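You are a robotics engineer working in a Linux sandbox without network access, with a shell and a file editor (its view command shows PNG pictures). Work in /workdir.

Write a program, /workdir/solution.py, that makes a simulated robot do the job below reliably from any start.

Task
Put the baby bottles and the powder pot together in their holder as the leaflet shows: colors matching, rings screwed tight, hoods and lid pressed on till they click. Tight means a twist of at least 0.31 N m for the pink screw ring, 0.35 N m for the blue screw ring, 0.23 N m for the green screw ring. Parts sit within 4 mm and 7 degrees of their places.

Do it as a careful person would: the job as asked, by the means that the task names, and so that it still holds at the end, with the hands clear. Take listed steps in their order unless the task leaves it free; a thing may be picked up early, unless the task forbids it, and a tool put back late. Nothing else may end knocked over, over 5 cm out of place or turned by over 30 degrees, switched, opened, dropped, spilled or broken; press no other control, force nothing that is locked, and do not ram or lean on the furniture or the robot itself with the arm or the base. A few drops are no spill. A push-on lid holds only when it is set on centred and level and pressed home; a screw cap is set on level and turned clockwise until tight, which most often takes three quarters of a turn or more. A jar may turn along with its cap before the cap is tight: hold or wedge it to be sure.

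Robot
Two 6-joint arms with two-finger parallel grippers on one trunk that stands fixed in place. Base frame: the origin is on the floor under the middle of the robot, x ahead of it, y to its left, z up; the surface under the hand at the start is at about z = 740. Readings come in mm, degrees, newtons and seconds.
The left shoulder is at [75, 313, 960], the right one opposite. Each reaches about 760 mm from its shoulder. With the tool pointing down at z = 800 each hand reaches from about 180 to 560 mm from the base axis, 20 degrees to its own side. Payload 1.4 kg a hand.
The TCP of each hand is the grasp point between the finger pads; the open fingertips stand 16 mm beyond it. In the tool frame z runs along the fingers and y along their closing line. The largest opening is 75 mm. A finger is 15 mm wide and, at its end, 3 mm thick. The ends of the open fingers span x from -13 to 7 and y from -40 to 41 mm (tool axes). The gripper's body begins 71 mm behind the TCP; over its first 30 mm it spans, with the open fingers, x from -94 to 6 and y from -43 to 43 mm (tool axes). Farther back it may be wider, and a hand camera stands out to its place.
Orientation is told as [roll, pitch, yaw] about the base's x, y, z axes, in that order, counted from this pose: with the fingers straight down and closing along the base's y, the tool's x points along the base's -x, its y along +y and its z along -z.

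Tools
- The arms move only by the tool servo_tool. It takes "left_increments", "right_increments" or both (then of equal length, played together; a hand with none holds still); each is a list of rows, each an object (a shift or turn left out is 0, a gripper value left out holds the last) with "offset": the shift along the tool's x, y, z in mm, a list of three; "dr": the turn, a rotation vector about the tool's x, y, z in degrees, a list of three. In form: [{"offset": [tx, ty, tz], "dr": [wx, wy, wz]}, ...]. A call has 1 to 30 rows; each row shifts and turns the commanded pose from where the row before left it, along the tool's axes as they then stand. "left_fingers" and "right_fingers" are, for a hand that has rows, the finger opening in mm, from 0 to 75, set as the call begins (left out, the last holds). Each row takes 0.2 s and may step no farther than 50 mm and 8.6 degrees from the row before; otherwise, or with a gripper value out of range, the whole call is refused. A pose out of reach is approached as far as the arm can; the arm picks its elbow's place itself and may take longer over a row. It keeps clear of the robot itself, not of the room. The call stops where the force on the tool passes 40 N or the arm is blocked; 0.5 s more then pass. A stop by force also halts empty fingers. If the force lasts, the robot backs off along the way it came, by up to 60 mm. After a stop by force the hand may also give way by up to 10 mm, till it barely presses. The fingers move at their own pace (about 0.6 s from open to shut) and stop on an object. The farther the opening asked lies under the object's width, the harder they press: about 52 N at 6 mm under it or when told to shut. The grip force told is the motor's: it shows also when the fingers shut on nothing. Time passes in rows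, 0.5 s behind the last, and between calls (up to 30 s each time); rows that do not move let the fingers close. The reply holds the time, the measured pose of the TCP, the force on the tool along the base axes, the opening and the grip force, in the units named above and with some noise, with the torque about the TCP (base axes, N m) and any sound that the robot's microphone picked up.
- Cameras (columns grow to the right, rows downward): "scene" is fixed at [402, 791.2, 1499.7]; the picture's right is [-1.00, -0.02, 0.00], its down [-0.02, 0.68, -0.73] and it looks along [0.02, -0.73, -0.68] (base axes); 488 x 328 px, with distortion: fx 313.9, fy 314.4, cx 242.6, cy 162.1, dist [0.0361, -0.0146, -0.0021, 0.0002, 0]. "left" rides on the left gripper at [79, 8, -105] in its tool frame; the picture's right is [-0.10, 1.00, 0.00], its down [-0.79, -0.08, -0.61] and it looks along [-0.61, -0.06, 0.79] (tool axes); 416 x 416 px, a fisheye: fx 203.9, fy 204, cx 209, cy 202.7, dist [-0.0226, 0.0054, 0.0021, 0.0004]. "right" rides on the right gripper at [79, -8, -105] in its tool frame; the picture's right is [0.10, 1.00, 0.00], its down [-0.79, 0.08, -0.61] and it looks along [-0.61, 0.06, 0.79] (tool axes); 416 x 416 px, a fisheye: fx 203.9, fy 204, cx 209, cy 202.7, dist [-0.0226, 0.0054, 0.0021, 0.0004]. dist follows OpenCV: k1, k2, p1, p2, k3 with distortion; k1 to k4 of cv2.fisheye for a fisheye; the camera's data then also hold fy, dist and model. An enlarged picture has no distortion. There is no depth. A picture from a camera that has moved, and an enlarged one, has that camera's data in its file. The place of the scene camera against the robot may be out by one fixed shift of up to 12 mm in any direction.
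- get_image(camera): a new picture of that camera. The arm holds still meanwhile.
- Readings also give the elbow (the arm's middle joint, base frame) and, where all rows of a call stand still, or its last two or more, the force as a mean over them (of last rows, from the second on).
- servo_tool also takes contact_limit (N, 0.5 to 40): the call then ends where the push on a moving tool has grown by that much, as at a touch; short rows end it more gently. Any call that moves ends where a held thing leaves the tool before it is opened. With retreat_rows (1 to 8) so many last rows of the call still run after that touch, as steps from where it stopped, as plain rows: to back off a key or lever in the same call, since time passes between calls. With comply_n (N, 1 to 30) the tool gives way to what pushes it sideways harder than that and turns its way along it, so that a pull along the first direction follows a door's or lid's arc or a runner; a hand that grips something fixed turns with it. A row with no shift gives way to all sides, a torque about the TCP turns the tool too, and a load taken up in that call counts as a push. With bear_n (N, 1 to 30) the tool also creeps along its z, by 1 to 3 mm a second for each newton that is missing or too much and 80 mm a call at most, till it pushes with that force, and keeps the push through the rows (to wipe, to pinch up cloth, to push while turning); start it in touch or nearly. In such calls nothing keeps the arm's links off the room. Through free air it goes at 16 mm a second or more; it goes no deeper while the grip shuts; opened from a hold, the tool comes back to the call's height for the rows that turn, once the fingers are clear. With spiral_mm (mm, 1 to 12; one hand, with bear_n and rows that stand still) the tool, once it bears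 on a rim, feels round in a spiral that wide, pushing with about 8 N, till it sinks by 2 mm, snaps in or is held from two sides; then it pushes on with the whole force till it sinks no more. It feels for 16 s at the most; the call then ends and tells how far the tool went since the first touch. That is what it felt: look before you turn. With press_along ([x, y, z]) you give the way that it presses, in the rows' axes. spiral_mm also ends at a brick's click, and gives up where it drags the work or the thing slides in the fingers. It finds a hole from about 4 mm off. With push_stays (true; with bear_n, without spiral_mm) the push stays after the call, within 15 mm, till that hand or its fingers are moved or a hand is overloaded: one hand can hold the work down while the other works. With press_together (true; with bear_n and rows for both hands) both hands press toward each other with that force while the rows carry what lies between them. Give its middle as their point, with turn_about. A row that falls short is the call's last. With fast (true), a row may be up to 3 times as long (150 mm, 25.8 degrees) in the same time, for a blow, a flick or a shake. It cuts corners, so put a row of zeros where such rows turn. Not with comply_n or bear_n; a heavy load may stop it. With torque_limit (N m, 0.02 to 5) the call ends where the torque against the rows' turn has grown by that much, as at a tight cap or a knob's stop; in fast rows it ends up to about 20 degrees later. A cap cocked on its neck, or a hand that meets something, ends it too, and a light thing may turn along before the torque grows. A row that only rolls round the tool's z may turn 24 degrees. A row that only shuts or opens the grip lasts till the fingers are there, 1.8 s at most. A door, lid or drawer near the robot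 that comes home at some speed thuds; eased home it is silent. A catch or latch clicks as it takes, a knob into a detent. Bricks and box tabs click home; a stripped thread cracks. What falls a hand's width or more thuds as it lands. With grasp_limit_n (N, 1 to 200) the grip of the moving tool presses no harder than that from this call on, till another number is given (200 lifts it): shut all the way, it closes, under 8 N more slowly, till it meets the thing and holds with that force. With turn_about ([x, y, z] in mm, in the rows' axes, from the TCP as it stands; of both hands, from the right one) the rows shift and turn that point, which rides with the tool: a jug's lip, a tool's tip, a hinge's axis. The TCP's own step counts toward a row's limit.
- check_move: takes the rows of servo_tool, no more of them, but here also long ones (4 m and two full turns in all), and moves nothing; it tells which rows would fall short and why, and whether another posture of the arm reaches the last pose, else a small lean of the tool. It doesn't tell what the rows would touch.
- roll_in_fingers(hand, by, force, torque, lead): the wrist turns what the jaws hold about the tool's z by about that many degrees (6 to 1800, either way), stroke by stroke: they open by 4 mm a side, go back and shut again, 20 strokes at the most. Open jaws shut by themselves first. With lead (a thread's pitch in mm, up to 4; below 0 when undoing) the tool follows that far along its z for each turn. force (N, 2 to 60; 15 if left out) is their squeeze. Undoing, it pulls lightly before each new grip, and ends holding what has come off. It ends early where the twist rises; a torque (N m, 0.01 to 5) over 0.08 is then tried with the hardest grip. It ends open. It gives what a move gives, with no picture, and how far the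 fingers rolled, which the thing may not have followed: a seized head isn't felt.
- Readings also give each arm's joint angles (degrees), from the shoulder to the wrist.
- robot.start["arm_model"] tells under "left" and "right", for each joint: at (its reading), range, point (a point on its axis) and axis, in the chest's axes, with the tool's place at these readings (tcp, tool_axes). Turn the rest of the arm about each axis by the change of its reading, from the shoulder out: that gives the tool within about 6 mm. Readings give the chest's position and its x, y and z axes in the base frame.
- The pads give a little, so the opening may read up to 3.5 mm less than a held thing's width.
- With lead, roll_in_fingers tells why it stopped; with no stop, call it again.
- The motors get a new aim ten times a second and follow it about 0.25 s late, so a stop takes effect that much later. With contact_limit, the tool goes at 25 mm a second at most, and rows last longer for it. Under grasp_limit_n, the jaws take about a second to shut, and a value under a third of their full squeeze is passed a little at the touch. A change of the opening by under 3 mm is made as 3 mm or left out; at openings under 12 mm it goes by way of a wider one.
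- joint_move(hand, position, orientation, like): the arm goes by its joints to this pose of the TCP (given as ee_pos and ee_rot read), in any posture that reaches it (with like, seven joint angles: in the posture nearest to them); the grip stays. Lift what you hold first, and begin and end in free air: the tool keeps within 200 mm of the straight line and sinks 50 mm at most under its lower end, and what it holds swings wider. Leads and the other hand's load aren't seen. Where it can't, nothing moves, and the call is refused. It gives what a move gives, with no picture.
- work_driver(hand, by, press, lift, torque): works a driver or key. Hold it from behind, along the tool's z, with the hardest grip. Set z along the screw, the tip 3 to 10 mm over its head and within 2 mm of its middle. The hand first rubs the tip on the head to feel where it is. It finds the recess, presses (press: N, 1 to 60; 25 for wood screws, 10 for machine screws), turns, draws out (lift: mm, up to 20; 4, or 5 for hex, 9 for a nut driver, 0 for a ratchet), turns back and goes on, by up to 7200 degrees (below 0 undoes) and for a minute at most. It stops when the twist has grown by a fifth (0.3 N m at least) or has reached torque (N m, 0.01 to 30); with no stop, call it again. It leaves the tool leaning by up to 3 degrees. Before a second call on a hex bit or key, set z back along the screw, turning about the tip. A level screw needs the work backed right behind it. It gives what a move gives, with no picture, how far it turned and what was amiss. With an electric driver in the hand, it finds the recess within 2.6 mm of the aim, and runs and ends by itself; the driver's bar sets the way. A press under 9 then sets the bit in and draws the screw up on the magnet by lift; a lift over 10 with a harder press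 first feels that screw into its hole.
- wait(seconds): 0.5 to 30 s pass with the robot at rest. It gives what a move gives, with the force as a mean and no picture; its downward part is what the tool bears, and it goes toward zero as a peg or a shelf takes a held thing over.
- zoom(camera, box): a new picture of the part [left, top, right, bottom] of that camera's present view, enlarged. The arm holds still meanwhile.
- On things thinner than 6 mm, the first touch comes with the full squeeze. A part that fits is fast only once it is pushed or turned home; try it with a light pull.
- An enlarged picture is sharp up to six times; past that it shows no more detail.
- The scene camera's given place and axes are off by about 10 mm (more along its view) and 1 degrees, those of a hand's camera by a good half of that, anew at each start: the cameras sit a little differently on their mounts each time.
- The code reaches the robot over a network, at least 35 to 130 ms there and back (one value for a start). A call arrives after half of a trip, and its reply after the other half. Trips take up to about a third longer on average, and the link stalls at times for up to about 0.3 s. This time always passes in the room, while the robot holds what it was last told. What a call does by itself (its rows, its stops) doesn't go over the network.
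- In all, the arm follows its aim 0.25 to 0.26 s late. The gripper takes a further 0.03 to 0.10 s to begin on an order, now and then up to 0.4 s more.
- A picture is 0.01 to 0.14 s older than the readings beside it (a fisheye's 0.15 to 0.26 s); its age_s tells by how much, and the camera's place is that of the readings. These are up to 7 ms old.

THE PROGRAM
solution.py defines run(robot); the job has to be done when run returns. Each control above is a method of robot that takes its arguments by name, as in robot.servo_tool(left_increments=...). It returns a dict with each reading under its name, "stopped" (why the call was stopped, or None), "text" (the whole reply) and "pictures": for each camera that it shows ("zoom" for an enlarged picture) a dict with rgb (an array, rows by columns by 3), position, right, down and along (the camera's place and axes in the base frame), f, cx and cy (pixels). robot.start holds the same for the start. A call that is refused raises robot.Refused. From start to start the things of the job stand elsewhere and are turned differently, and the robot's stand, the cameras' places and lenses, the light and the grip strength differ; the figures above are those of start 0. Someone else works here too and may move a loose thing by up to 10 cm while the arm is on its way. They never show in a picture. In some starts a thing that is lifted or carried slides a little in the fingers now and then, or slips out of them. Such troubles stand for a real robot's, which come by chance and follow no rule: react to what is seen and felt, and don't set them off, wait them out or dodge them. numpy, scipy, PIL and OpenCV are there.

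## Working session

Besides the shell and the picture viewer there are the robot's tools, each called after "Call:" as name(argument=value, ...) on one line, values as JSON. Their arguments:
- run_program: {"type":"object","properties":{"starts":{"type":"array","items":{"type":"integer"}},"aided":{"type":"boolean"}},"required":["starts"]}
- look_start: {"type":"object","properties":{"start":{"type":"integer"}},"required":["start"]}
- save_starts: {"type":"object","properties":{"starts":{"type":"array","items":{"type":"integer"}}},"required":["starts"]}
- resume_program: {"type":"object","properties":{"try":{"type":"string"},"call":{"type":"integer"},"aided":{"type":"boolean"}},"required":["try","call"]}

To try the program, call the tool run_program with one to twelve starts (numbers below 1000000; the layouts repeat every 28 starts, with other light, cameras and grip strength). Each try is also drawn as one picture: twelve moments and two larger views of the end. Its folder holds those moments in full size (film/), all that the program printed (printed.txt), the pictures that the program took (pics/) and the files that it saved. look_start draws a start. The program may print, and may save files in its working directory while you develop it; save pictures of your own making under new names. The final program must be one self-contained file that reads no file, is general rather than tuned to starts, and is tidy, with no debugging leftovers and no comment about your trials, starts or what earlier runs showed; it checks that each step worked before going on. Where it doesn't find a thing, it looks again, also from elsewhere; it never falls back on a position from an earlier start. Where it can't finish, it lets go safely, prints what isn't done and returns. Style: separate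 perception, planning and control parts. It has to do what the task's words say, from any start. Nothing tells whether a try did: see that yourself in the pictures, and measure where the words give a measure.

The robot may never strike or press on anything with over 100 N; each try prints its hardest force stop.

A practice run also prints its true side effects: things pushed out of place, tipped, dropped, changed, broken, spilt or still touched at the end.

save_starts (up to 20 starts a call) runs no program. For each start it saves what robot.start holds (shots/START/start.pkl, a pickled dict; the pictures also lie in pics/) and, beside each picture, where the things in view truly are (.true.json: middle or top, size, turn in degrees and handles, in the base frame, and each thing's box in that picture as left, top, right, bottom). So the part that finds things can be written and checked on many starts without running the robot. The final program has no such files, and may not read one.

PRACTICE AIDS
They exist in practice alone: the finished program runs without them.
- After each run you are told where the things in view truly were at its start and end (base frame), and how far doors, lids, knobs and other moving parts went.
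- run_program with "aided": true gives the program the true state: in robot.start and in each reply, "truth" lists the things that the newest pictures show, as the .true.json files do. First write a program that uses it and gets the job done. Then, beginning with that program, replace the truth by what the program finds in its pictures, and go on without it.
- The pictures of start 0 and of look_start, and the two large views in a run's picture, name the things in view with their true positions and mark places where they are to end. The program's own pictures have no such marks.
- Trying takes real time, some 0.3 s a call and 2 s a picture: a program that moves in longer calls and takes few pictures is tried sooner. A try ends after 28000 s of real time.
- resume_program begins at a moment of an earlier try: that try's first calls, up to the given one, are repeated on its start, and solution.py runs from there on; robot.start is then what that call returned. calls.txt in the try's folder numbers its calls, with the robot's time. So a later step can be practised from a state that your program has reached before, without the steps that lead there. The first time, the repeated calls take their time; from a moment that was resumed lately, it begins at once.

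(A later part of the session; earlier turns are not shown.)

Call:
run_program(starts=[308,309,310,311,312,313,314,315])

```text
start 308: the program ran to its end; ended at 1559 s after 919 calls; force stops 0; side effects: none; picture: runs/078_start308/film.png
truly, at the start (base frame, mm): bottle holder middle [600.0, 23.0, 757.0], turned -66.0 degrees; pink baby bottle middle [633.0, 255.0, 796.0], turned 160.0 degrees; vent tube middle [409.0, -47.0, 752.0], turned 4.0 degrees; rubber teat middle [674.0, -373.0, 758.0], turned 14.0 degrees; blue baby bottle middle [395.0, 67.0, 796.0], turned 125.0 degrees; vent tube middle [371.0, -323.0, 752.0], turned 7.0 degrees; rubber teat middle [345.0, -61.0, 758.0], turned -119.0 degrees; green baby bottle middle [533.0, 301.0, 796.0], turned -98.0 degrees; vent tube middle [421.0, -395.0, 752.0], turned -19.0 degrees; rubber teat middle [720.0, -191.0, 758.0], turned -131.0 degrees; milk powder pot middle [536.0, 406.0, 770.0], turned -33.0 degrees; pink screw ring middle [448.0, -148.0, 751.0], turned -165.0 degrees; pink bottle hood middle [390.0, 429.0, 762.0], turned 141.0 degrees; blue screw ring middle [342.0, -149.0, 751.0], turned -34.0 degrees; blue bottle hood middle [446.0, 303.0, 762.0], turned -9.0 degrees; green screw ring middle [448.0, -256.0, 751.0], turned 102.0 degrees
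truly, at the end (base frame, mm): bottle holder middle [349.0, 60.0, 757.0], turned -91.0 degrees; pink baby bottle middle [349.0, 179.0, 804.0], turned -133.0 degrees; blue baby bottle middle [350.0, 99.0, 804.0], turned -167.0 degrees; green baby bottle middle [349.0, 19.0, 804.0], turned -3.0 degrees; rubber teat middle [349.0, 20.0, 883.0], turned 2.0 degrees; milk powder pot middle [348.0, -59.0, 778.0], turned -43.0 degrees; pink screw ring middle [349.0, 179.0, 860.0], turned 37.0 degrees; pink bottle hood middle [349.0, 179.0, 885.0], turned 142.0 degrees; blue screw ring middle [350.0, 99.0, 860.0], turned 148.0 degrees; blue bottle hood middle [350.0, 99.0, 885.0], turned -8.0 degrees; green screw ring middle [349.0, 19.0, 860.0], turned -45.0 degrees; green bottle hood middle [349.0, 19.0, 885.0], turned -103.0 degrees; pot lid middle [348.0, -59.0, 807.0], turned 84.0 degrees; cocoa spray button middle [569.0, 600.0, 952.0], slid to -0.0 (shut 0.0, open 4.0); cocoa spray collar middle [569.0, 600.0, 937.0], turned to 0.0 degrees (shut 0.0, open 35.0); cocoa spray middle [569.0, 600.0, 835.0], turned -90.0 degrees
truly, parts that move: cocoa spray button slides from 0 (shut) to 4 (open) mm: -0 at the start, -0 to -0 on the way, -0 at the end; cocoa spray collar turns from 0 (shut) to 35 (open) degrees: 0 at the start, 0 to 0 on the way, 0 at the end
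All parts are in their places, tight and clicked.

start 309: the program ran to its end; ended at 1595 s after 933 calls; force stops 0; side effects: none; picture: runs/078_start309/film.png
truly, at the start (base frame, mm): bottle holder middle [484.0, -30.0, 757.0], turned -90.0 degrees; pink baby bottle middle [416.0, 215.0, 796.0], turned 59.0 degrees; vent tube middle [631.0, -349.0, 756.0], turned 136.0 degrees; rubber teat middle [376.0, -78.0, 758.0], turned 10.0 degrees; blue baby bottle middle [558.0, 289.0, 796.0], turned -125.0 degrees; vent tube middle [385.0, -349.0, 752.0], turned 47.0 degrees; rubber teat middle [453.0, -448.0, 758.0], turned 89.0 degrees; green baby bottle middle [601.0, -70.0, 796.0], turned -53.0 degrees; vent tube middle [604.0, -208.0, 752.0], turned 24.0 degrees; rubber teat middle [652.0, -275.0, 758.0], turned -88.0 degrees; milk powder pot middle [438.0, 354.0, 770.0], turned 147.0 degrees; pink screw ring middle [317.0, -151.0, 751.0], turned 71.0 degrees; pink bottle hood middle [507.0, 457.0, 762.0], turned 156.0 degrees; blue screw ring middle [615.0, -159.0, 751.0], turned -176.0 degrees; blue bottle hood middle [291.0, 431.0, 762.0], turned -160.0 degrees; green screw ring middle [283.0, -301.0, 751.0], turned -179.0 degrees
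truly, at the end (base frame, mm): bottle holder middle [309.0, -41.0, 757.0], turned -90.0 degrees; pink baby bottle middle [310.0, 77.0, 804.0], turned 142.0 degrees; blue baby bottle middle [309.0, -1.0, 804.0], turned -156.0 degrees; rubber teat middle [309.0, -83.0, 883.0], turned 111.0 degrees; green baby bottle middle [310.0, -82.0, 804.0], turned -32.0 degrees; milk powder pot middle [311.0, -161.0, 778.0], turned 173.0 degrees; pink screw ring middle [310.0, 77.0, 860.0], turned -95.0 degrees; pink bottle hood middle [310.0, 77.0, 885.0], turned 132.0 degrees; blue screw ring middle [309.0, -1.0, 860.0], turned -92.0 degrees; blue bottle hood middle [309.0, -1.0, 885.0], turned -165.0 degrees; green screw ring middle [310.0, -82.0, 860.0], turned -41.0 degrees; green bottle hood middle [310.0, -82.0, 885.0], turned -131.0 degrees; pot lid middle [311.0, -161.0, 807.0], turned -76.0 degrees; cocoa spray button middle [519.0, 550.0, 952.0], slid to -0.0 (shut 0.0, open 4.0); cocoa spray collar middle [519.0, 550.0, 937.0], turned to 0.0 degrees (shut 0.0, open 35.0); thumb nut middle [359.0, 600.0, 748.0], turned -180.0 degrees
truly, parts that move: cocoa spray button slides from 0 (shut) to 4 (open) mm: -0 at the start, -0 to -0 on the way, -0 at the end; cocoa spray collar turns from 0 (shut) to 35 (open) degrees: 0 at the start, 0 to 0 on the way, 0 at the end
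All parts are in their places, tight and clicked.

start 310: the program ran to its end; ended at 1638 s after 961 calls; force stops 0; side effects: none; picture: runs/078_start310/film.png
truly, at the start (base frame, mm): bottle holder middle [460.0, 12.0, 757.0], turned -89.0 degrees; pink baby bottle middle [360.0, 172.0, 796.0], turned 95.0 degrees; vent tube middle [591.0, -400.0, 752.0], turned 7.0 degrees; rubber teat middle [557.0, -181.0, 758.0], turned -104.0 degrees; blue baby bottle middle [352.0, -50.0, 796.0], turned 70.0 degrees; vent tube middle [459.0, -330.0, 752.0], turned -79.0 degrees; rubber teat middle [334.0, -320.0, 758.0], turned -177.0 degrees; green baby bottle middle [553.0, 429.0, 796.0], turned -143.0 degrees; vent tube middle [385.0, -177.0, 752.0], turned 57.0 degrees; rubber teat middle [294.0, -132.0, 758.0], turned -20.0 degrees; milk powder pot middle [477.0, 237.0, 770.0], turned -9.0 degrees; pink screw ring middle [581.0, -41.0, 751.0], turned -2.0 degrees; pink bottle hood middle [331.0, 439.0, 762.0], turned -29.0 degrees; blue screw ring middle [328.0, -237.0, 751.0], turned -63.0 degrees; blue bottle hood middle [322.0, 247.0, 762.0], turned 16.0 degrees; green screw ring middle [453.0, -429.0, 751.0], turned -172.0 degrees
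truly, at the end (base frame, mm): bottle holder middle [385.0, -22.0, 757.0], turned -50.0 degrees; pink baby bottle middle [308.0, 70.0, 804.0], turned -142.0 degrees; rubber teat middle [358.0, 11.0, 883.0], turned -88.0 degrees; blue baby bottle middle [359.0, 10.0, 804.0], turned 72.0 degrees; green baby bottle middle [412.0, -53.0, 804.0], turned -139.0 degrees; milk powder pot middle [463.0, -114.0, 778.0], turned -39.0 degrees; pink screw ring middle [308.0, 70.0, 860.0], turned -114.0 degrees; pink bottle hood middle [308.0, 70.0, 885.0], turned -31.0 degrees; blue screw ring middle [359.0, 10.0, 860.0], turned 51.0 degrees; blue bottle hood middle [359.0, 10.0, 885.0], turned -4.0 degrees; green screw ring middle [412.0, -53.0, 860.0], turned -35.0 degrees; green bottle hood middle [412.0, -53.0, 885.0], turned 50.0 degrees; pot lid middle [463.0, -114.0, 807.0], turned 141.0 degrees; cocoa spray button middle [519.0, 550.0, 952.0], slid to -0.0 (shut 0.0, open 4.0); cocoa spray collar middle [519.0, 550.0, 937.0], turned to 0.0 degrees (shut 0.0, open 35.0); cocoa spray middle [519.0, 550.0, 835.0], turned -90.0 degrees
truly, parts that move: cocoa spray button slides from 0 (shut) to 4 (open) mm: -0 at the start, -0 to -0 on the way, -0 at the end; cocoa spray collar turns from 0 (shut) to 35 (open) degrees: 0 at the start, 0 to 0 on the way, 0 at the end
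pink feeder: it slipped out of the fingers
All parts are in their places, tight and clicked.

start 311: the program ran to its end; ended at 1652 s after 921 calls; force stops 0; side effects: none; picture: runs/078_start311/film.png
truly, at the start (base frame, mm): bottle holder middle [468.0, -47.0, 757.0], turned -90.0 degrees; pink baby bottle middle [393.0, 165.0, 796.0], turned 122.0 degrees; vent tube middle [567.0, -251.0, 752.0], turned -117.0 degrees; rubber teat middle [605.0, -86.0, 758.0], turned 21.0 degrees; blue baby bottle middle [399.0, 267.0, 796.0], turned -141.0 degrees; vent tube middle [616.0, 11.0, 752.0], turned -76.0 degrees; rubber teat middle [341.0, -29.0, 758.0], turned 72.0 degrees; green baby bottle middle [590.0, 386.0, 796.0], turned 150.0 degrees; vent tube middle [310.0, -401.0, 752.0], turned 135.0 degrees; rubber teat middle [299.0, -114.0, 758.0], turned 170.0 degrees; milk powder pot middle [557.0, 170.0, 770.0], turned 99.0 degrees; pink screw ring middle [324.0, -258.0, 751.0], turned -10.0 degrees; pink bottle hood middle [370.0, 417.0, 762.0], turned -103.0 degrees; blue screw ring middle [740.0, -336.0, 751.0], turned 82.0 degrees; blue bottle hood middle [339.0, 56.0, 762.0], turned 17.0 degrees; green screw ring middle [442.0, -309.0, 751.0], turned -43.0 degrees
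truly, at the end (base frame, mm): bottle holder middle [300.0, 0.0, 757.0], turned -90.0 degrees; pink baby bottle middle [300.0, 120.0, 804.0], turned -162.0 degrees; blue baby bottle middle [298.0, 39.0, 804.0], turned 15.0 degrees; rubber teat middle [300.0, 120.0, 883.0], turned 153.0 degrees; green baby bottle middle [300.0, -39.0, 804.0], turned -94.0 degrees; milk powder pot middle [300.0, -121.0, 778.0], turned 97.0 degrees; pink screw ring middle [300.0, 120.0, 860.0], turned -135.0 degrees; pink bottle hood middle [300.0, 120.0, 885.0], turned -107.0 degrees; blue screw ring middle [298.0, 39.0, 860.0], turned -7.0 degrees; blue bottle hood middle [298.0, 39.0, 885.0], turned 13.0 degrees; green screw ring middle [300.0, -39.0, 860.0], turned -173.0 degrees; green bottle hood middle [300.0, -39.0, 885.0], turned 104.0 degrees; pot lid middle [300.0, -121.0, 807.0], turned 143.0 degrees; cocoa spray button middle [519.0, 550.0, 952.0], slid to -0.0 (shut 0.0, open 4.0); cocoa spray collar middle [519.0, 550.0, 937.0], turned to 0.0 degrees (shut 0.0, open 35.0); thumb nut middle [359.0, 600.0, 748.0], turned 180.0 degrees
truly, parts that move: cocoa spray button slides from 0 (shut) to 4 (open) mm: -0 at the start, -0 to -0 on the way, -0 at the end; cocoa spray collar turns from 0 (shut) to 35 (open) degrees: 0 at the start, 0 to 0 on the way, 0 at the end
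All parts are in their places, tight and clicked.

start 312: the program ran to its end; ended at 1440 s after 829 calls; force stops 0; side effects: none; picture: runs/078_start312/film.png
truly, at the start (base frame, mm): bottle holder middle [477.0, -186.0, 757.0], turned -91.0 degrees; pink baby bottle middle [608.0, 154.0, 796.0], turned -29.0 degrees; vent tube middle [564.0, -143.0, 752.0], turned 174.0 degrees; rubber teat middle [379.0, -110.0, 758.0], turned -137.0 degrees; blue baby bottle middle [638.0, -23.0, 796.0], turned -93.0 degrees; vent tube middle [394.0, -298.0, 752.0], turned -165.0 degrees; rubber teat middle [370.0, -428.0, 758.0], turned 66.0 degrees; green baby bottle middle [610.0, -211.0, 796.0], turned -175.0 degrees; vent tube middle [642.0, -580.0, 752.0], turned -95.0 degrees; rubber teat middle [370.0, -345.0, 758.0], turned -73.0 degrees; milk powder pot middle [333.0, -9.0, 770.0], turned 114.0 degrees; pink screw ring middle [623.0, -392.0, 751.0], turned -37.0 degrees; pink bottle hood middle [477.0, 99.0, 762.0], turned 62.0 degrees; blue screw ring middle [366.0, -532.0, 751.0], turned -170.0 degrees; blue bottle hood middle [540.0, 236.0, 762.0], turned 172.0 degrees; green screw ring middle [305.0, -274.0, 751.0], turned 86.0 degrees
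truly, at the end (base frame, mm): bottle holder middle [306.0, -20.0, 757.0], turned -90.0 degrees; pink baby bottle middle [307.0, 99.0, 804.0], turned 44.0 degrees; blue baby bottle middle [307.0, 20.0, 804.0], turned -4.0 degrees; green baby bottle middle [306.0, -60.0, 804.0], turned -99.0 degrees; rubber teat middle [307.0, 21.0, 883.0], turned 16.0 degrees; milk powder pot middle [306.0, -141.0, 778.0], turned 116.0 degrees; pink screw ring middle [307.0, 99.0, 860.0], turned 155.0 degrees; pink bottle hood middle [307.0, 99.0, 885.0], turned 62.0 degrees; blue screw ring middle [307.0, 20.0, 860.0], turned 36.0 degrees; blue bottle hood middle [307.0, 20.0, 885.0], turned 157.0 degrees; green screw ring middle [306.0, -60.0, 860.0], turned -87.0 degrees; green bottle hood middle [306.0, -60.0, 885.0], turned 135.0 degrees; pot lid middle [306.0, -141.0, 807.0], turned -93.0 degrees; cross bar middle [429.0, 480.0, 750.0], turned -90.0 degrees; cocoa spray middle [519.0, 400.0, 835.0], turned -90.0 degrees; skin pad middle [519.0, 520.0, 793.0], turned -90.0 degrees
All parts are in their places, tight and clicked.

start 313: the program ran to its end; ended at 1483 s after 822 calls; force stops 0; side effects: none; picture: runs/078_start313/film.png
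truly, at the start (base frame, mm): bottle holder middle [511.0, -120.0, 757.0], turned -177.0 degrees; pink baby bottle middle [519.0, 4.0, 796.0], turned -1.0 degrees; vent tube middle [349.0, -209.0, 752.0], turned 58.0 degrees; rubber teat middle [479.0, -347.0, 758.0], turned 172.0 degrees; blue baby bottle middle [520.0, 93.0, 796.0], turned -89.0 degrees; vent tube middle [549.0, -396.0, 752.0], turned -171.0 degrees; rubber teat middle [465.0, -479.0, 758.0], turned 12.0 degrees; green baby bottle middle [422.0, 8.0, 796.0], turned -7.0 degrees; vent tube middle [711.0, -237.0, 752.0], turned -124.0 degrees; rubber teat middle [388.0, -321.0, 758.0], turned -6.0 degrees; milk powder pot middle [593.0, 40.0, 770.0], turned -103.0 degrees; pink screw ring middle [564.0, -301.0, 751.0], turned 175.0 degrees; pink bottle hood middle [381.0, 130.0, 762.0], turned -149.0 degrees; blue screw ring middle [539.0, -490.0, 751.0], turned -24.0 degrees; blue bottle hood middle [580.0, 188.0, 762.0], turned -68.0 degrees; green screw ring middle [516.0, -226.0, 751.0], turned -85.0 degrees
truly, at the end (base frame, mm): bottle holder middle [366.0, 25.0, 757.0], turned 90.0 degrees; pink baby bottle middle [367.0, -96.0, 804.0], turned -1.0 degrees; rubber teat middle [367.0, -14.0, 883.0], turned -60.0 degrees; blue baby bottle middle [367.0, -15.0, 804.0], turned 66.0 degrees; green baby bottle middle [366.0, 64.0, 804.0], turned 75.0 degrees; milk powder pot middle [365.0, 146.0, 778.0], turned -111.0 degrees; pink screw ring middle [367.0, -96.0, 860.0], turned -38.0 degrees; pink bottle hood middle [367.0, -96.0, 885.0], turned -108.0 degrees; blue screw ring middle [367.0, -15.0, 860.0], turned -113.0 degrees; blue bottle hood middle [367.0, -15.0, 885.0], turned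 -69.0 degrees; green screw ring middle [366.0, 64.0, 860.0], turned 135.0 degrees; green bottle hood middle [366.0, 64.0, 885.0], turned -46.0 degrees; pot lid middle [365.0, 146.0, 807.0], turned 103.0 degrees; thumb nut middle [409.0, 550.0, 748.0], turned 180.0 degrees; thumb nut middle [409.0, 620.0, 748.0], turned 180.0 degrees; cocoa spray button middle [569.0, 500.0, 952.0], slid to -0.0 (shut 0.0, open 4.0)
truly, parts that move: cocoa spray button slides from 0 (shut) to 4 (open) mm: -0 at the start, -0 to -0 on the way, -0 at the end
All parts are in their places, tight and clicked.

start 314: the program ran to its end; ended at 1516 s after 848 calls; force stops 0; side effects: none; picture: runs/078_start314/film.png
truly, at the start (base frame, mm): bottle holder middle [447.0, -66.0, 757.0], turned -95.0 degrees; pink baby bottle middle [536.0, 172.0, 796.0], turned -67.0 degrees; vent tube middle [626.0, 22.0, 756.0], turned -100.0 degrees; rubber teat middle [252.0, -262.0, 758.0], turned -54.0 degrees; blue baby bottle middle [335.0, 155.0, 796.0], turned -126.0 degrees; vent tube middle [549.0, -311.0, 757.0], turned -86.0 degrees; rubber teat middle [613.0, -381.0, 758.0], turned 157.0 degrees; green baby bottle middle [330.0, -26.0, 796.0], turned 18.0 degrees; vent tube middle [399.0, -271.0, 752.0], turned 120.0 degrees; rubber teat middle [314.0, -322.0, 758.0], turned -92.0 degrees; milk powder pot middle [340.0, 67.0, 770.0], turned -96.0 degrees; pink screw ring middle [569.0, -194.0, 751.0], turned 91.0 degrees; pink bottle hood middle [346.0, 497.0, 762.0], turned -4.0 degrees; blue screw ring middle [387.0, -404.0, 751.0], turned -79.0 degrees; blue bottle hood middle [370.0, 294.0, 762.0], turned -119.0 degrees; green screw ring middle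 [270.0, -168.0, 751.0], turned 48.0 degrees
truly, at the end (base frame, mm): bottle holder middle [266.0, -21.0, 757.0], turned -90.0 degrees; pink baby bottle middle [266.0, 98.0, 804.0], turned 75.0 degrees; rubber teat middle [264.0, -62.0, 883.0], turned -38.0 degrees; blue baby bottle middle [266.0, 20.0, 804.0], turned -121.0 degrees; green baby bottle middle [265.0, -61.0, 804.0], turned 37.0 degrees; milk powder pot middle [266.0, -140.0, 778.0], turned -97.0 degrees; pink screw ring middle [266.0, 98.0, 860.0], turned 36.0 degrees; pink bottle hood middle [266.0, 98.0, 885.0], turned -12.0 degrees; blue screw ring middle [266.0, 20.0, 860.0], turned 21.0 degrees; blue bottle hood middle [266.0, 20.0, 885.0], turned -120.0 degrees; green screw ring middle [265.0, -61.0, 860.0], turned 178.0 degrees; green bottle hood middle [265.0, -61.0, 885.0], turned -72.0 degrees; pot lid middle [266.0, -140.0, 807.0], turned -161.0 degrees; cocoa spray button middle [469.0, 550.0, 952.0], slid to -0.0 (shut 0.0, open 4.0); cocoa spray collar middle [469.0, 550.0, 937.0], turned to 0.0 degrees (shut 0.0, open 35.0); thumb nut middle [309.0, 600.0, 748.0], turned 180.0 degrees
truly, parts that move: cocoa spray button slides from 0 (shut) to 4 (open) mm: -0 at the start, -0 to -0 on the way, -0 at the end; cocoa spray collar turns from 0 (shut) to 35 (open) degrees: 0 at the start, 0 to 0 on the way, 0 at the end
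All parts are in their places, tight and clicked.

start 315: the program ran to its end; ended at 1810 s after 1036 calls; force stops 0; side effects: none; picture: runs/078_start315/film.png
truly, at the start (base frame, mm): bottle holder middle [732.0, -46.0, 757.0], turned -104.0 degrees; pink baby bottle middle [585.0, -9.0, 796.0], turned 23.0 degrees; vent tube middle [542.0, -186.0, 752.0], turned -97.0 degrees; rubber teat middle [485.0, -372.0, 758.0], turned -41.0 degrees; blue baby bottle middle [536.0, 331.0, 796.0], turned 24.0 degrees; vent tube middle [800.0, -290.0, 752.0], turned -128.0 degrees; rubber teat middle [610.0, -385.0, 758.0], turned -98.0 degrees; green baby bottle middle [651.0, 272.0, 796.0], turned -148.0 degrees; vent tube middle [499.0, -287.0, 752.0], turned 39.0 degrees; rubber teat middle [616.0, -485.0, 758.0], turned 87.0 degrees; milk powder pot middle [532.0, 202.0, 770.0], turned -24.0 degrees; pink screw ring middle [463.0, -111.0, 751.0], turned -1.0 degrees; pink bottle hood middle [446.0, 265.0, 762.0], turned -79.0 degrees; blue screw ring middle [516.0, -475.0, 751.0], turned 115.0 degrees; blue bottle hood middle [499.0, -24.0, 762.0], turned -127.0 degrees; green screw ring middle [577.0, -288.0, 751.0], turned -63.0 degrees
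truly, at the end (base frame, mm): bottle holder middle [448.0, -262.0, 757.0], turned -91.0 degrees; pink baby bottle middle [449.0, -142.0, 804.0], turned 31.0 degrees; rubber teat middle [448.0, -303.0, 883.0], turned 2.0 degrees; blue baby bottle middle [450.0, -222.0, 804.0], turned 12.0 degrees; rubber teat middle [450.0, -223.0, 883.0], turned -55.0 degrees; green baby bottle middle [448.0, -301.0, 804.0], turned -152.0 degrees; milk powder pot middle [448.0, -382.0, 778.0], turned -39.0 degrees; pink screw ring middle [449.0, -142.0, 860.0], turned 156.0 degrees; pink bottle hood middle [449.0, -142.0, 885.0], turned -103.0 degrees; blue screw ring middle [450.0, -222.0, 860.0], turned -94.0 degrees; blue bottle hood middle [450.0, -222.0, 885.0], turned -148.0 degrees; green screw ring middle [448.0, -301.0, 860.0], turned 89.0 degrees; green bottle hood middle [448.0, -301.0, 885.0], turned -152.0 degrees; pot lid middle [448.0, -382.0, 807.0], turned -74.0 degrees; cocoa spray button middle [669.0, 500.0, 952.0], slid to -0.0 (shut 0.0, open 4.0)
truly, parts that move: cocoa spray button slides from 0 (shut) to 4 (open) mm: -0 at the start, -0 to -0 on the way, -0 at the end
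All parts are in their places, tight and clicked.
```

```bash
cd /workdir; cmp solution.py bak/solution_078.py && echo "solution.py is the build that ran as 078"; for s in 308 309 310 311 312 313 314 315; do echo "$s: $(tr '\n' '|' < runs/078_start$s/printed.txt)"; done
```

```text
solution.py is the build that ran as 078
308: All parts are in their places, tight and clicked.|
309: All parts are in their places, tight and clicked.|
310: pink feeder: it slipped out of the fingers|All parts are in their places, tight and clicked.|
311: All parts are in their places, tight and clicked.|
312: All parts are in their places, tight and clicked.|
313: All parts are in their places, tight and clicked.|
314: All parts are in their places, tight and clicked.|
315: All parts are in their places, tight and clicked.|
```

View /workdir/runs/078_start310/film.png

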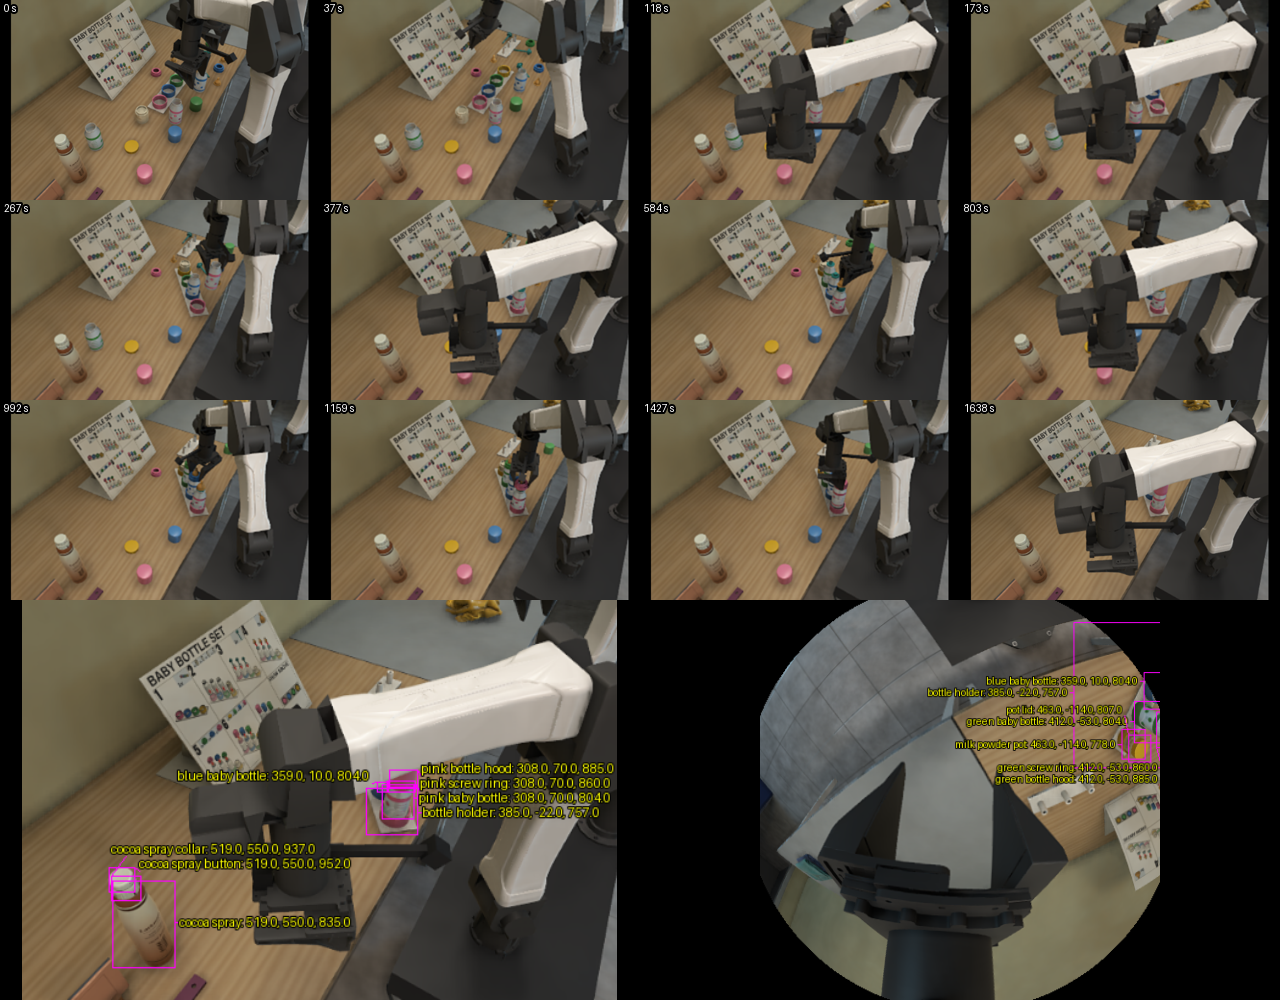

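Call:
run_program(starts=[316,317,318,319,320,321,322,323])

```text
start 316: the program ran to its end; ended at 1636 s after 952 calls; force stops 0; side effects: none; picture: runs/079_start316/film.png
truly, at the start (base frame, mm): bottle holder middle [410.0, -128.0, 757.0], turned -88.0 degrees; pink baby bottle middle [434.0, 183.0, 796.0], turned 178.0 degrees; vent tube middle [469.0, -521.0, 756.0], turned -96.0 degrees; rubber teat middle [320.0, -58.0, 758.0], turned -122.0 degrees; blue baby bottle middle [537.0, 233.0, 796.0], turned -177.0 degrees; vent tube middle [230.0, -509.0, 752.0], turned 8.0 degrees; rubber teat middle [234.0, -235.0, 758.0], turned -69.0 degrees; green baby bottle middle [521.0, -50.0, 796.0], turned -141.0 degrees; vent tube middle [356.0, -355.0, 752.0], turned 36.0 degrees; rubber teat middle [316.0, -495.0, 758.0], turned 90.0 degrees; milk powder pot middle [581.0, 99.0, 770.0], turned 103.0 degrees; pink screw ring middle [306.0, -151.0, 751.0], turned -19.0 degrees; pink bottle hood middle [420.0, 97.0, 762.0], turned -115.0 degrees; blue screw ring middle [310.0, -242.0, 751.0], turned -157.0 degrees; blue bottle hood middle [294.0, 125.0, 762.0], turned -166.0 degrees; green screw ring middle [267.0, -391.0, 751.0], turned -53.0 degrees
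truly, at the end (base frame, mm): bottle holder middle [410.0, -129.0, 757.0], turned -88.0 degrees; pink baby bottle middle [405.0, -10.0, 804.0], turned 170.0 degrees; blue baby bottle middle [408.0, -89.0, 804.0], turned -166.0 degrees; green baby bottle middle [411.0, -168.0, 804.0], turned -92.0 degrees; rubber teat middle [411.0, -169.0, 883.0], turned 155.0 degrees; milk powder pot middle [415.0, -247.0, 778.0], turned 68.0 degrees; pink screw ring middle [405.0, -10.0, 860.0], turned 89.0 degrees; pink bottle hood middle [405.0, -10.0, 885.0], turned -127.0 degrees; blue screw ring middle [408.0, -89.0, 860.0], turned -5.0 degrees; blue bottle hood middle [408.0, -89.0, 885.0], turned -166.0 degrees; green screw ring middle [411.0, -168.0, 860.0], turned 130.0 degrees; green bottle hood middle [411.0, -168.0, 885.0], turned -29.0 degrees; pot lid middle [415.0, -247.0, 807.0], turned 75.0 degrees; thumb nut middle [309.0, 500.0, 748.0], turned 180.0 degrees; thumb nut middle [309.0, 570.0, 748.0], turned 180.0 degrees; cocoa spray middle [469.0, 450.0, 835.0], turned -90.0 degrees
All parts are in their places, tight and clicked.

start 317: the program ran to its end; ended at 1409 s after 806 calls; force stops 0; side effects: none; picture: runs/079_start317/film.png
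truly, at the start (base frame, mm): bottle holder middle [414.0, 205.0, 757.0], turned 0.0 degrees; pink baby bottle middle [359.0, 442.0, 796.0], turned -100.0 degrees; vent tube middle [502.0, -107.0, 800.0], turned -142.0 degrees; rubber teat middle [317.0, -171.0, 758.0], turned -104.0 degrees; blue baby bottle middle [551.0, 302.0, 796.0], turned 93.0 degrees; vent tube middle [229.0, 47.0, 752.0], turned -21.0 degrees; rubber teat middle [356.0, -1.0, 758.0], turned -106.0 degrees; green baby bottle middle [541.0, 598.0, 796.0], turned 64.0 degrees; vent tube middle [566.0, -245.0, 752.0], turned 154.0 degrees; rubber teat middle [417.0, 2.0, 758.0], turned -155.0 degrees; milk powder pot middle [550.0, 513.0, 770.0], turned 98.0 degrees; pink screw ring middle [340.0, 332.0, 751.0], turned 33.0 degrees; pink bottle hood middle [325.0, 554.0, 762.0], turned 9.0 degrees; blue screw ring middle [382.0, 92.0, 751.0], turned 96.0 degrees; blue bottle hood middle [376.0, 688.0, 762.0], turned 70.0 degrees; green screw ring middle [645.0, -104.0, 751.0], turned 106.0 degrees
truly, at the end (base frame, mm): bottle holder middle [269.0, 29.0, 757.0], turned 79.0 degrees; pink baby bottle middle [246.0, -90.0, 804.0], turned -109.0 degrees; blue baby bottle middle [262.0, -12.0, 804.0], turned 82.0 degrees; rubber teat middle [261.0, -12.0, 883.0], turned -136.0 degrees; green baby bottle middle [277.0, 68.0, 804.0], turned 113.0 degrees; milk powder pot middle [291.0, 146.0, 778.0], turned 92.0 degrees; pink screw ring middle [246.0, -90.0, 860.0], turned 101.0 degrees; pink bottle hood middle [246.0, -90.0, 885.0], turned -65.0 degrees; blue screw ring middle [262.0, -12.0, 860.0], turned -174.0 degrees; blue bottle hood middle [262.0, -12.0, 885.0], turned 85.0 degrees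; green screw ring middle [277.0, 68.0, 860.0], turned -59.0 degrees; green bottle hood middle [277.0, 68.0, 885.0], turned 177.0 degrees; pot lid middle [291.0, 146.0, 807.0], turned 3.0 degrees; cocoa spray middle [469.0, 800.0, 835.0], turned -90.0 degrees
All parts are in their places, tight and clicked.

start 318: the program ran to its end; ended at 1518 s after 857 calls; force stops 0; side effects: none; picture: runs/079_start318/film.png
truly, at the start (base frame, mm): bottle holder middle [507.0, -97.0, 757.0], turned -89.0 degrees; pink baby bottle middle [395.0, 175.0, 796.0], turned -44.0 degrees; vent tube middle [312.0, -239.0, 748.0], turned 78.0 degrees; rubber teat middle [366.0, -68.0, 758.0], turned 119.0 degrees; blue baby bottle middle [578.0, 235.0, 796.0], turned 84.0 degrees; vent tube middle [654.0, -82.0, 752.0], turned 23.0 degrees; rubber teat middle [405.0, -424.0, 758.0], turned 74.0 degrees; green baby bottle middle [397.0, 15.0, 796.0], turned 152.0 degrees; vent tube middle [590.0, -497.0, 752.0], turned 159.0 degrees; rubber teat middle [328.0, -382.0, 758.0], turned -141.0 degrees; milk powder pot middle [602.0, 22.0, 770.0], turned 43.0 degrees; pink screw ring middle [658.0, -240.0, 751.0], turned -146.0 degrees; pink bottle hood middle [411.0, 374.0, 762.0], turned 73.0 degrees; blue screw ring middle [437.0, -339.0, 751.0], turned -31.0 degrees; blue bottle hood middle [518.0, 350.0, 762.0], turned -2.0 degrees; green screw ring middle [673.0, -383.0, 751.0], turned -78.0 degrees
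truly, at the end (base frame, mm): bottle holder middle [355.0, -22.0, 757.0], turned -90.0 degrees; pink baby bottle middle [356.0, 97.0, 804.0], turned 23.0 degrees; blue baby bottle middle [354.0, 17.0, 804.0], turned 115.0 degrees; green baby bottle middle [355.0, -62.0, 804.0], turned 176.0 degrees; rubber teat middle [353.0, 18.0, 883.0], turned -143.0 degrees; milk powder pot middle [356.0, -143.0, 778.0], turned 42.0 degrees; pink screw ring middle [356.0, 97.0, 860.0], turned 41.0 degrees; pink bottle hood middle [356.0, 97.0, 885.0], turned 72.0 degrees; blue screw ring middle [354.0, 17.0, 860.0], turned 82.0 degrees; blue bottle hood middle [354.0, 17.0, 885.0], turned -1.0 degrees; green screw ring middle [355.0, -62.0, 860.0], turned 57.0 degrees; green bottle hood middle [355.0, -62.0, 885.0], turned 155.0 degrees; pot lid middle [356.0, -143.0, 807.0], turned 171.0 degrees; thumb nut middle [409.0, 550.0, 748.0], turned 180.0 degrees; thumb nut middle [409.0, 620.0, 748.0], turned 180.0 degrees; cocoa spray button middle [569.0, 500.0, 952.0], slid to -0.0 (shut 0.0, open 4.0)
truly, parts that move: cocoa spray button slides from 0 (shut) to 4 (open) mm: -0 at the start, -0 to -0 on the way, -0 at the end
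All parts are in their places, tight and clicked.

start 319: the program ran to its end; ended at 1629 s after 880 calls; force stops 0; side effects: none; picture: runs/079_start319/film.png
truly, at the start (base frame, mm): bottle holder middle [566.0, 30.0, 757.0], turned -91.0 degrees; pink baby bottle middle [720.0, 413.0, 796.0], turned 9.0 degrees; vent tube middle [671.0, -362.0, 752.0], turned -117.0 degrees; rubber teat middle [424.0, -233.0, 758.0], turned -31.0 degrees; blue baby bottle middle [441.0, 161.0, 796.0], turned -152.0 degrees; vent tube middle [411.0, -403.0, 752.0], turned 109.0 degrees; rubber teat middle [414.0, -171.0, 758.0], turned 66.0 degrees; green baby bottle middle [672.0, 246.0, 796.0], turned 60.0 degrees; vent tube middle [471.0, -59.0, 752.0], turned 17.0 degrees; rubber teat middle [494.0, -405.0, 758.0], turned 123.0 degrees; milk powder pot middle [731.0, 114.0, 770.0], turned -175.0 degrees; pink screw ring middle [391.0, 64.0, 751.0], turned 150.0 degrees; pink bottle hood middle [443.0, 386.0, 762.0], turned 2.0 degrees; blue screw ring middle [781.0, -265.0, 751.0], turned 176.0 degrees; blue bottle hood middle [542.0, 300.0, 762.0], turned -42.0 degrees; green screw ring middle [517.0, -206.0, 751.0], turned 48.0 degrees
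truly, at the end (base frame, mm): bottle holder middle [402.0, -44.0, 757.0], turned -91.0 degrees; pink baby bottle middle [405.0, 75.0, 804.0], turned 8.0 degrees; rubber teat middle [402.0, -3.0, 883.0], turned -29.0 degrees; blue baby bottle middle [403.0, -3.0, 804.0], turned -151.0 degrees; vent tube middle [402.0, -3.0, 825.0], turned 115.0 degrees; rubber teat middle [403.0, 76.0, 883.0], turned 100.0 degrees; green baby bottle middle [402.0, -84.0, 804.0], turned 95.0 degrees; milk powder pot middle [401.0, -163.0, 778.0], turned 121.0 degrees; pink screw ring middle [405.0, 75.0, 860.0], turned -96.0 degrees; pink bottle hood middle [405.0, 75.0, 885.0], turned 9.0 degrees; blue screw ring middle [781.0, -265.0, 751.0], turned 176.0 degrees; blue bottle hood middle [542.0, 300.0, 762.0], turned -42.0 degrees; green screw ring middle [402.0, -84.0, 860.0], turned -168.0 degrees; green bottle hood middle [402.0, -84.0, 885.0], turned -100.0 degrees; pot lid middle [401.0, -163.0, 807.0], turned -1.0 degrees; thumb nut middle [459.0, 650.0, 748.0], turned 180.0 degrees
cream pot: it does not sit right
teal vent: the fingers did not get hold of it
blue ring: there is no way to take it
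blue ring: there is no way to take it
blue ring: there is no way to take it
blue ring: there is no way to take it
blue ring: there is no way to take it
blue ring: there is no way to take it
blue ring: there is no way to take it
Not done: blue hood, blue ring

start 320: the program ran to its end; ended at 1756 s after 948 calls; force stops 0; side effects: none; picture: runs/079_start320/film.png
truly, at the start (base frame, mm): bottle holder middle [564.0, -160.0, 757.0], turned 84.0 degrees; pink baby bottle middle [563.0, 102.0, 796.0], turned -119.0 degrees; vent tube middle [405.0, -366.0, 752.0], turned 27.0 degrees; rubber teat middle [501.0, -434.0, 758.0], turned 115.0 degrees; blue baby bottle middle [429.0, -9.0, 796.0], turned 0.0 degrees; vent tube middle [630.0, -460.0, 756.0], turned 51.0 degrees; rubber teat middle [320.0, -540.0, 758.0], turned 15.0 degrees; green baby bottle middle [604.0, 280.0, 796.0], turned -110.0 degrees; vent tube middle [678.0, -389.0, 752.0], turned -157.0 degrees; rubber teat middle [463.0, -184.0, 758.0], turned 177.0 degrees; milk powder pot middle [472.0, 100.0, 770.0], turned -48.0 degrees; pink screw ring middle [306.0, -340.0, 751.0], turned -44.0 degrees; pink bottle hood middle [427.0, 215.0, 762.0], turned 136.0 degrees; blue screw ring middle [399.0, -110.0, 751.0], turned -48.0 degrees; blue bottle hood middle [356.0, 71.0, 762.0], turned -30.0 degrees; green screw ring middle [399.0, -489.0, 751.0], turned 124.0 degrees
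truly, at the end (base frame, mm): bottle holder middle [348.0, -3.0, 757.0], turned 90.0 degrees; pink baby bottle middle [348.0, -122.0, 804.0], turned -96.0 degrees; blue baby bottle middle [348.0, -44.0, 804.0], turned 14.0 degrees; green baby bottle middle [349.0, 36.0, 804.0], turned 65.0 degrees; rubber teat middle [349.0, 36.0, 883.0], turned -93.0 degrees; milk powder pot middle [348.0, 117.0, 778.0], turned -48.0 degrees; pink screw ring middle [348.0, -122.0, 860.0], turned 108.0 degrees; pink bottle hood middle [348.0, -122.0, 885.0], turned 96.0 degrees; blue screw ring middle [348.0, -44.0, 860.0], turned 84.0 degrees; blue bottle hood middle [348.0, -44.0, 885.0], turned -29.0 degrees; green screw ring middle [349.0, 36.0, 860.0], turned 101.0 degrees; green bottle hood middle [349.0, 36.0, 885.0], turned -109.0 degrees; pot lid middle [348.0, 117.0, 807.0], turned -66.0 degrees; thumb nut middle [409.0, 500.0, 748.0], turned 180.0 degrees; thumb nut middle [409.0, 570.0, 748.0], turned 180.0 degrees; cocoa spray button middle [569.0, 450.0, 952.0], slid to -0.0 (shut 0.0, open 4.0)
truly, parts that move: cocoa spray button slides from 0 (shut) to 4 (open) mm: -0 at the start, -0 to -0 on the way, -0 at the end
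teal vent: the hand does not get to it
teal vent: the fingers did not get hold of it
teal vent: the fingers did not get hold of it
teal vent: the fingers did not get hold of it
teal vent: the fingers did not get hold of it
teal vent: the fingers did not get hold of it
teal vent: the fingers did not get hold of it
All parts are in their places, tight and clicked.

start 321: the program ran to its end; ended at 1448 s after 851 calls; force stops 0; side effects: none; picture: runs/079_start321/film.png
truly, at the start (base frame, mm): bottle holder middle [534.0, -180.0, 757.0], turned -90.0 degrees; pink baby bottle middle [381.0, 128.0, 796.0], turned -180.0 degrees; vent tube middle [670.0, -243.0, 752.0], turned -71.0 degrees; rubber teat middle [424.0, -155.0, 758.0], turned -140.0 degrees; blue baby bottle middle [519.0, 70.0, 796.0], turned 67.0 degrees; vent tube middle [606.0, -610.0, 752.0], turned -83.0 degrees; rubber teat middle [441.0, -283.0, 758.0], turned 160.0 degrees; green baby bottle middle [398.0, 54.0, 796.0], turned -77.0 degrees; vent tube middle [361.0, -573.0, 752.0], turned -111.0 degrees; rubber teat middle [385.0, -366.0, 758.0], turned -116.0 degrees; milk powder pot middle [660.0, -66.0, 770.0], turned -71.0 degrees; pink screw ring middle [698.0, -453.0, 751.0], turned -154.0 degrees; pink bottle hood middle [652.0, 84.0, 762.0], turned -136.0 degrees; blue screw ring middle [502.0, -404.0, 751.0], turned 40.0 degrees; blue bottle hood middle [584.0, 226.0, 762.0], turned -163.0 degrees; green screw ring middle [386.0, -439.0, 751.0], turned -167.0 degrees
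truly, at the end (base frame, mm): bottle holder middle [353.0, -160.0, 757.0], turned -90.0 degrees; pink baby bottle middle [353.0, -39.0, 804.0], turned -107.0 degrees; rubber teat middle [353.0, -39.0, 883.0], turned -63.0 degrees; blue baby bottle middle [353.0, -121.0, 804.0], turned 146.0 degrees; green baby bottle middle [354.0, -199.0, 804.0], turned -19.0 degrees; milk powder pot middle [354.0, -279.0, 779.0], turned -71.0 degrees; pink screw ring middle [353.0, -39.0, 860.0], turned 38.0 degrees; pink bottle hood middle [353.0, -39.0, 885.0], turned -136.0 degrees; blue screw ring middle [353.0, -121.0, 860.0], turned -134.0 degrees; blue bottle hood middle [353.0, -121.0, 885.0], turned -178.0 degrees; green screw ring middle [354.0, -199.0, 860.0], turned 11.0 degrees; green bottle hood middle [354.0, -199.0, 885.0], turned 96.0 degrees; pot lid middle [354.0, -279.0, 807.0], turned -118.0 degrees; thumb nut middle [409.0, 450.0, 748.0], turned 180.0 degrees; thumb nut middle [409.0, 520.0, 748.0], turned 180.0 degrees; cocoa spray button middle [569.0, 400.0, 952.0], slid to -0.0 (shut 0.0, open 4.0)
truly, parts that move: cocoa spray button slides from 0 (shut) to 4 (open) mm: -0 at the start, -0 to -0 on the way, -0 at the end
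green ring: the fingers did not get hold of it
All parts are in their places, tight and clicked.

start 322: the program ran to its end; ended at 1491 s after 852 calls; force stops 0; side effects: none; picture: runs/079_start322/film.png
truly, at the start (base frame, mm): bottle holder middle [501.0, -95.0, 757.0], turned -94.0 degrees; pink baby bottle middle [623.0, 16.0, 796.0], turned -61.0 degrees; vent tube middle [421.0, -398.0, 752.0], turned -12.0 degrees; rubber teat middle [461.0, -359.0, 758.0], turned -33.0 degrees; blue baby bottle middle [311.0, -25.0, 796.0], turned 35.0 degrees; vent tube middle [687.0, -269.0, 752.0], turned -25.0 degrees; rubber teat middle [311.0, -256.0, 758.0], turned 47.0 degrees; green baby bottle middle [366.0, 128.0, 796.0], turned 91.0 degrees; vent tube middle [305.0, -572.0, 752.0], turned -147.0 degrees; rubber teat middle [389.0, -518.0, 758.0], turned -117.0 degrees; milk powder pot middle [451.0, 363.0, 770.0], turned -31.0 degrees; pink screw ring middle [307.0, -178.0, 751.0], turned -163.0 degrees; pink bottle hood middle [400.0, -16.0, 762.0], turned -180.0 degrees; blue screw ring middle [340.0, -345.0, 751.0], turned 165.0 degrees; blue bottle hood middle [350.0, 267.0, 762.0], turned 57.0 degrees; green screw ring middle [627.0, -394.0, 751.0], turned -17.0 degrees
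truly, at the end (base frame, mm): bottle holder middle [305.0, 38.0, 757.0], turned -90.0 degrees; pink baby bottle middle [305.0, 158.0, 804.0], turned -1.0 degrees; blue baby bottle middle [305.0, 77.0, 804.0], turned 92.0 degrees; rubber teat middle [305.0, 159.0, 883.0], turned 39.0 degrees; green baby bottle middle [306.0, -1.0, 804.0], turned -159.0 degrees; milk powder pot middle [306.0, -83.0, 778.0], turned -31.0 degrees; pink screw ring middle [305.0, 158.0, 860.0], turned 27.0 degrees; pink bottle hood middle [305.0, 158.0, 885.0], turned 175.0 degrees; blue screw ring middle [305.0, 77.0, 860.0], turned 15.0 degrees; blue bottle hood middle [305.0, 77.0, 885.0], turned 57.0 degrees; green screw ring middle [306.0, -1.0, 860.0], turned -150.0 degrees; green bottle hood middle [306.0, -1.0, 885.0], turned 96.0 degrees; pot lid middle [306.0, -83.0, 807.0], turned -147.0 degrees; thumb nut middle [359.0, 500.0, 748.0], turned 180.0 degrees; cocoa spray button middle [519.0, 450.0, 952.0], slid to -0.0 (shut 0.0, open 4.0); thumb nut middle [359.0, 570.0, 748.0], turned 180.0 degrees
truly, parts that move: cocoa spray button slides from 0 (shut) to 4 (open) mm: -0 at the start, -0 to -0 on the way, -0 at the end
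teal vent: it is not where it was seen before
All parts are in their places, tight and clicked.

start 323: the program ran to its end; ended at 1753 s after 982 calls; force stops 0; side effects: none; picture: runs/079_start323/film.png
truly, at the start (base frame, mm): bottle holder middle [508.0, -196.0, 757.0], turned 9.0 degrees; pink baby bottle middle [470.0, -67.0, 796.0], turned -86.0 degrees; vent tube middle [554.0, -77.0, 752.0], turned 86.0 degrees; rubber teat middle [382.0, -302.0, 758.0], turned 117.0 degrees; blue baby bottle middle [611.0, 6.0, 796.0], turned 97.0 degrees; vent tube middle [505.0, -623.0, 752.0], turned 132.0 degrees; rubber teat middle [628.0, -626.0, 758.0], turned 162.0 degrees; green baby bottle middle [529.0, 191.0, 796.0], turned 81.0 degrees; vent tube middle [398.0, -617.0, 752.0], turned -93.0 degrees; rubber teat middle [403.0, -386.0, 758.0], turned -29.0 degrees; milk powder pot middle [464.0, 19.0, 770.0], turned 24.0 degrees; pink screw ring middle [562.0, -321.0, 751.0], turned -161.0 degrees; pink bottle hood middle [369.0, 79.0, 762.0], turned 145.0 degrees; blue screw ring middle [478.0, -506.0, 751.0], turned 4.0 degrees; blue bottle hood middle [735.0, 74.0, 762.0], turned -4.0 degrees; green screw ring middle [372.0, -462.0, 751.0], turned 109.0 degrees
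truly, at the end (base frame, mm): bottle holder middle [360.0, -2.0, 757.0], turned 90.0 degrees; pink baby bottle middle [359.0, -123.0, 804.0], turned -40.0 degrees; blue baby bottle middle [361.0, -43.0, 804.0], turned 55.0 degrees; green baby bottle middle [359.0, 38.0, 804.0], turned 164.0 degrees; rubber teat middle [361.0, -44.0, 883.0], turned -57.0 degrees; milk powder pot middle [362.0, 117.0, 778.0], turned 23.0 degrees; pink screw ring middle [359.0, -123.0, 860.0], turned -3.0 degrees; pink bottle hood middle [359.0, -123.0, 885.0], turned 145.0 degrees; blue screw ring middle [361.0, -43.0, 860.0], turned 92.0 degrees; blue bottle hood middle [361.0, -43.0, 885.0], turned -18.0 degrees; green screw ring middle [359.0, 38.0, 860.0], turned -25.0 degrees; green bottle hood middle [359.0, 38.0, 885.0], turned -134.0 degrees; pot lid middle [362.0, 117.0, 807.0], turned 170.0 degrees; cocoa spray button middle [569.0, 400.0, 952.0], slid to -0.0 (shut 0.0, open 4.0); cocoa spray collar middle [569.0, 400.0, 937.0], turned to 0.0 degrees (shut 0.0, open 35.0); cross bar middle [479.0, 480.0, 750.0], turned -90.0 degrees
truly, parts that move: cocoa spray button slides from 0 (shut) to 4 (open) mm: -0 at the start, -0 to -0 on the way, -0 at the end; cocoa spray collar turns from 0 (shut) to 35 (open) degrees: 0 at the start, 0 to 0 on the way, 0 at the end
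blue bottle: the hand does not get to it
teal vent: it does not go into its place
All parts are in their places, tight and clicked.
```

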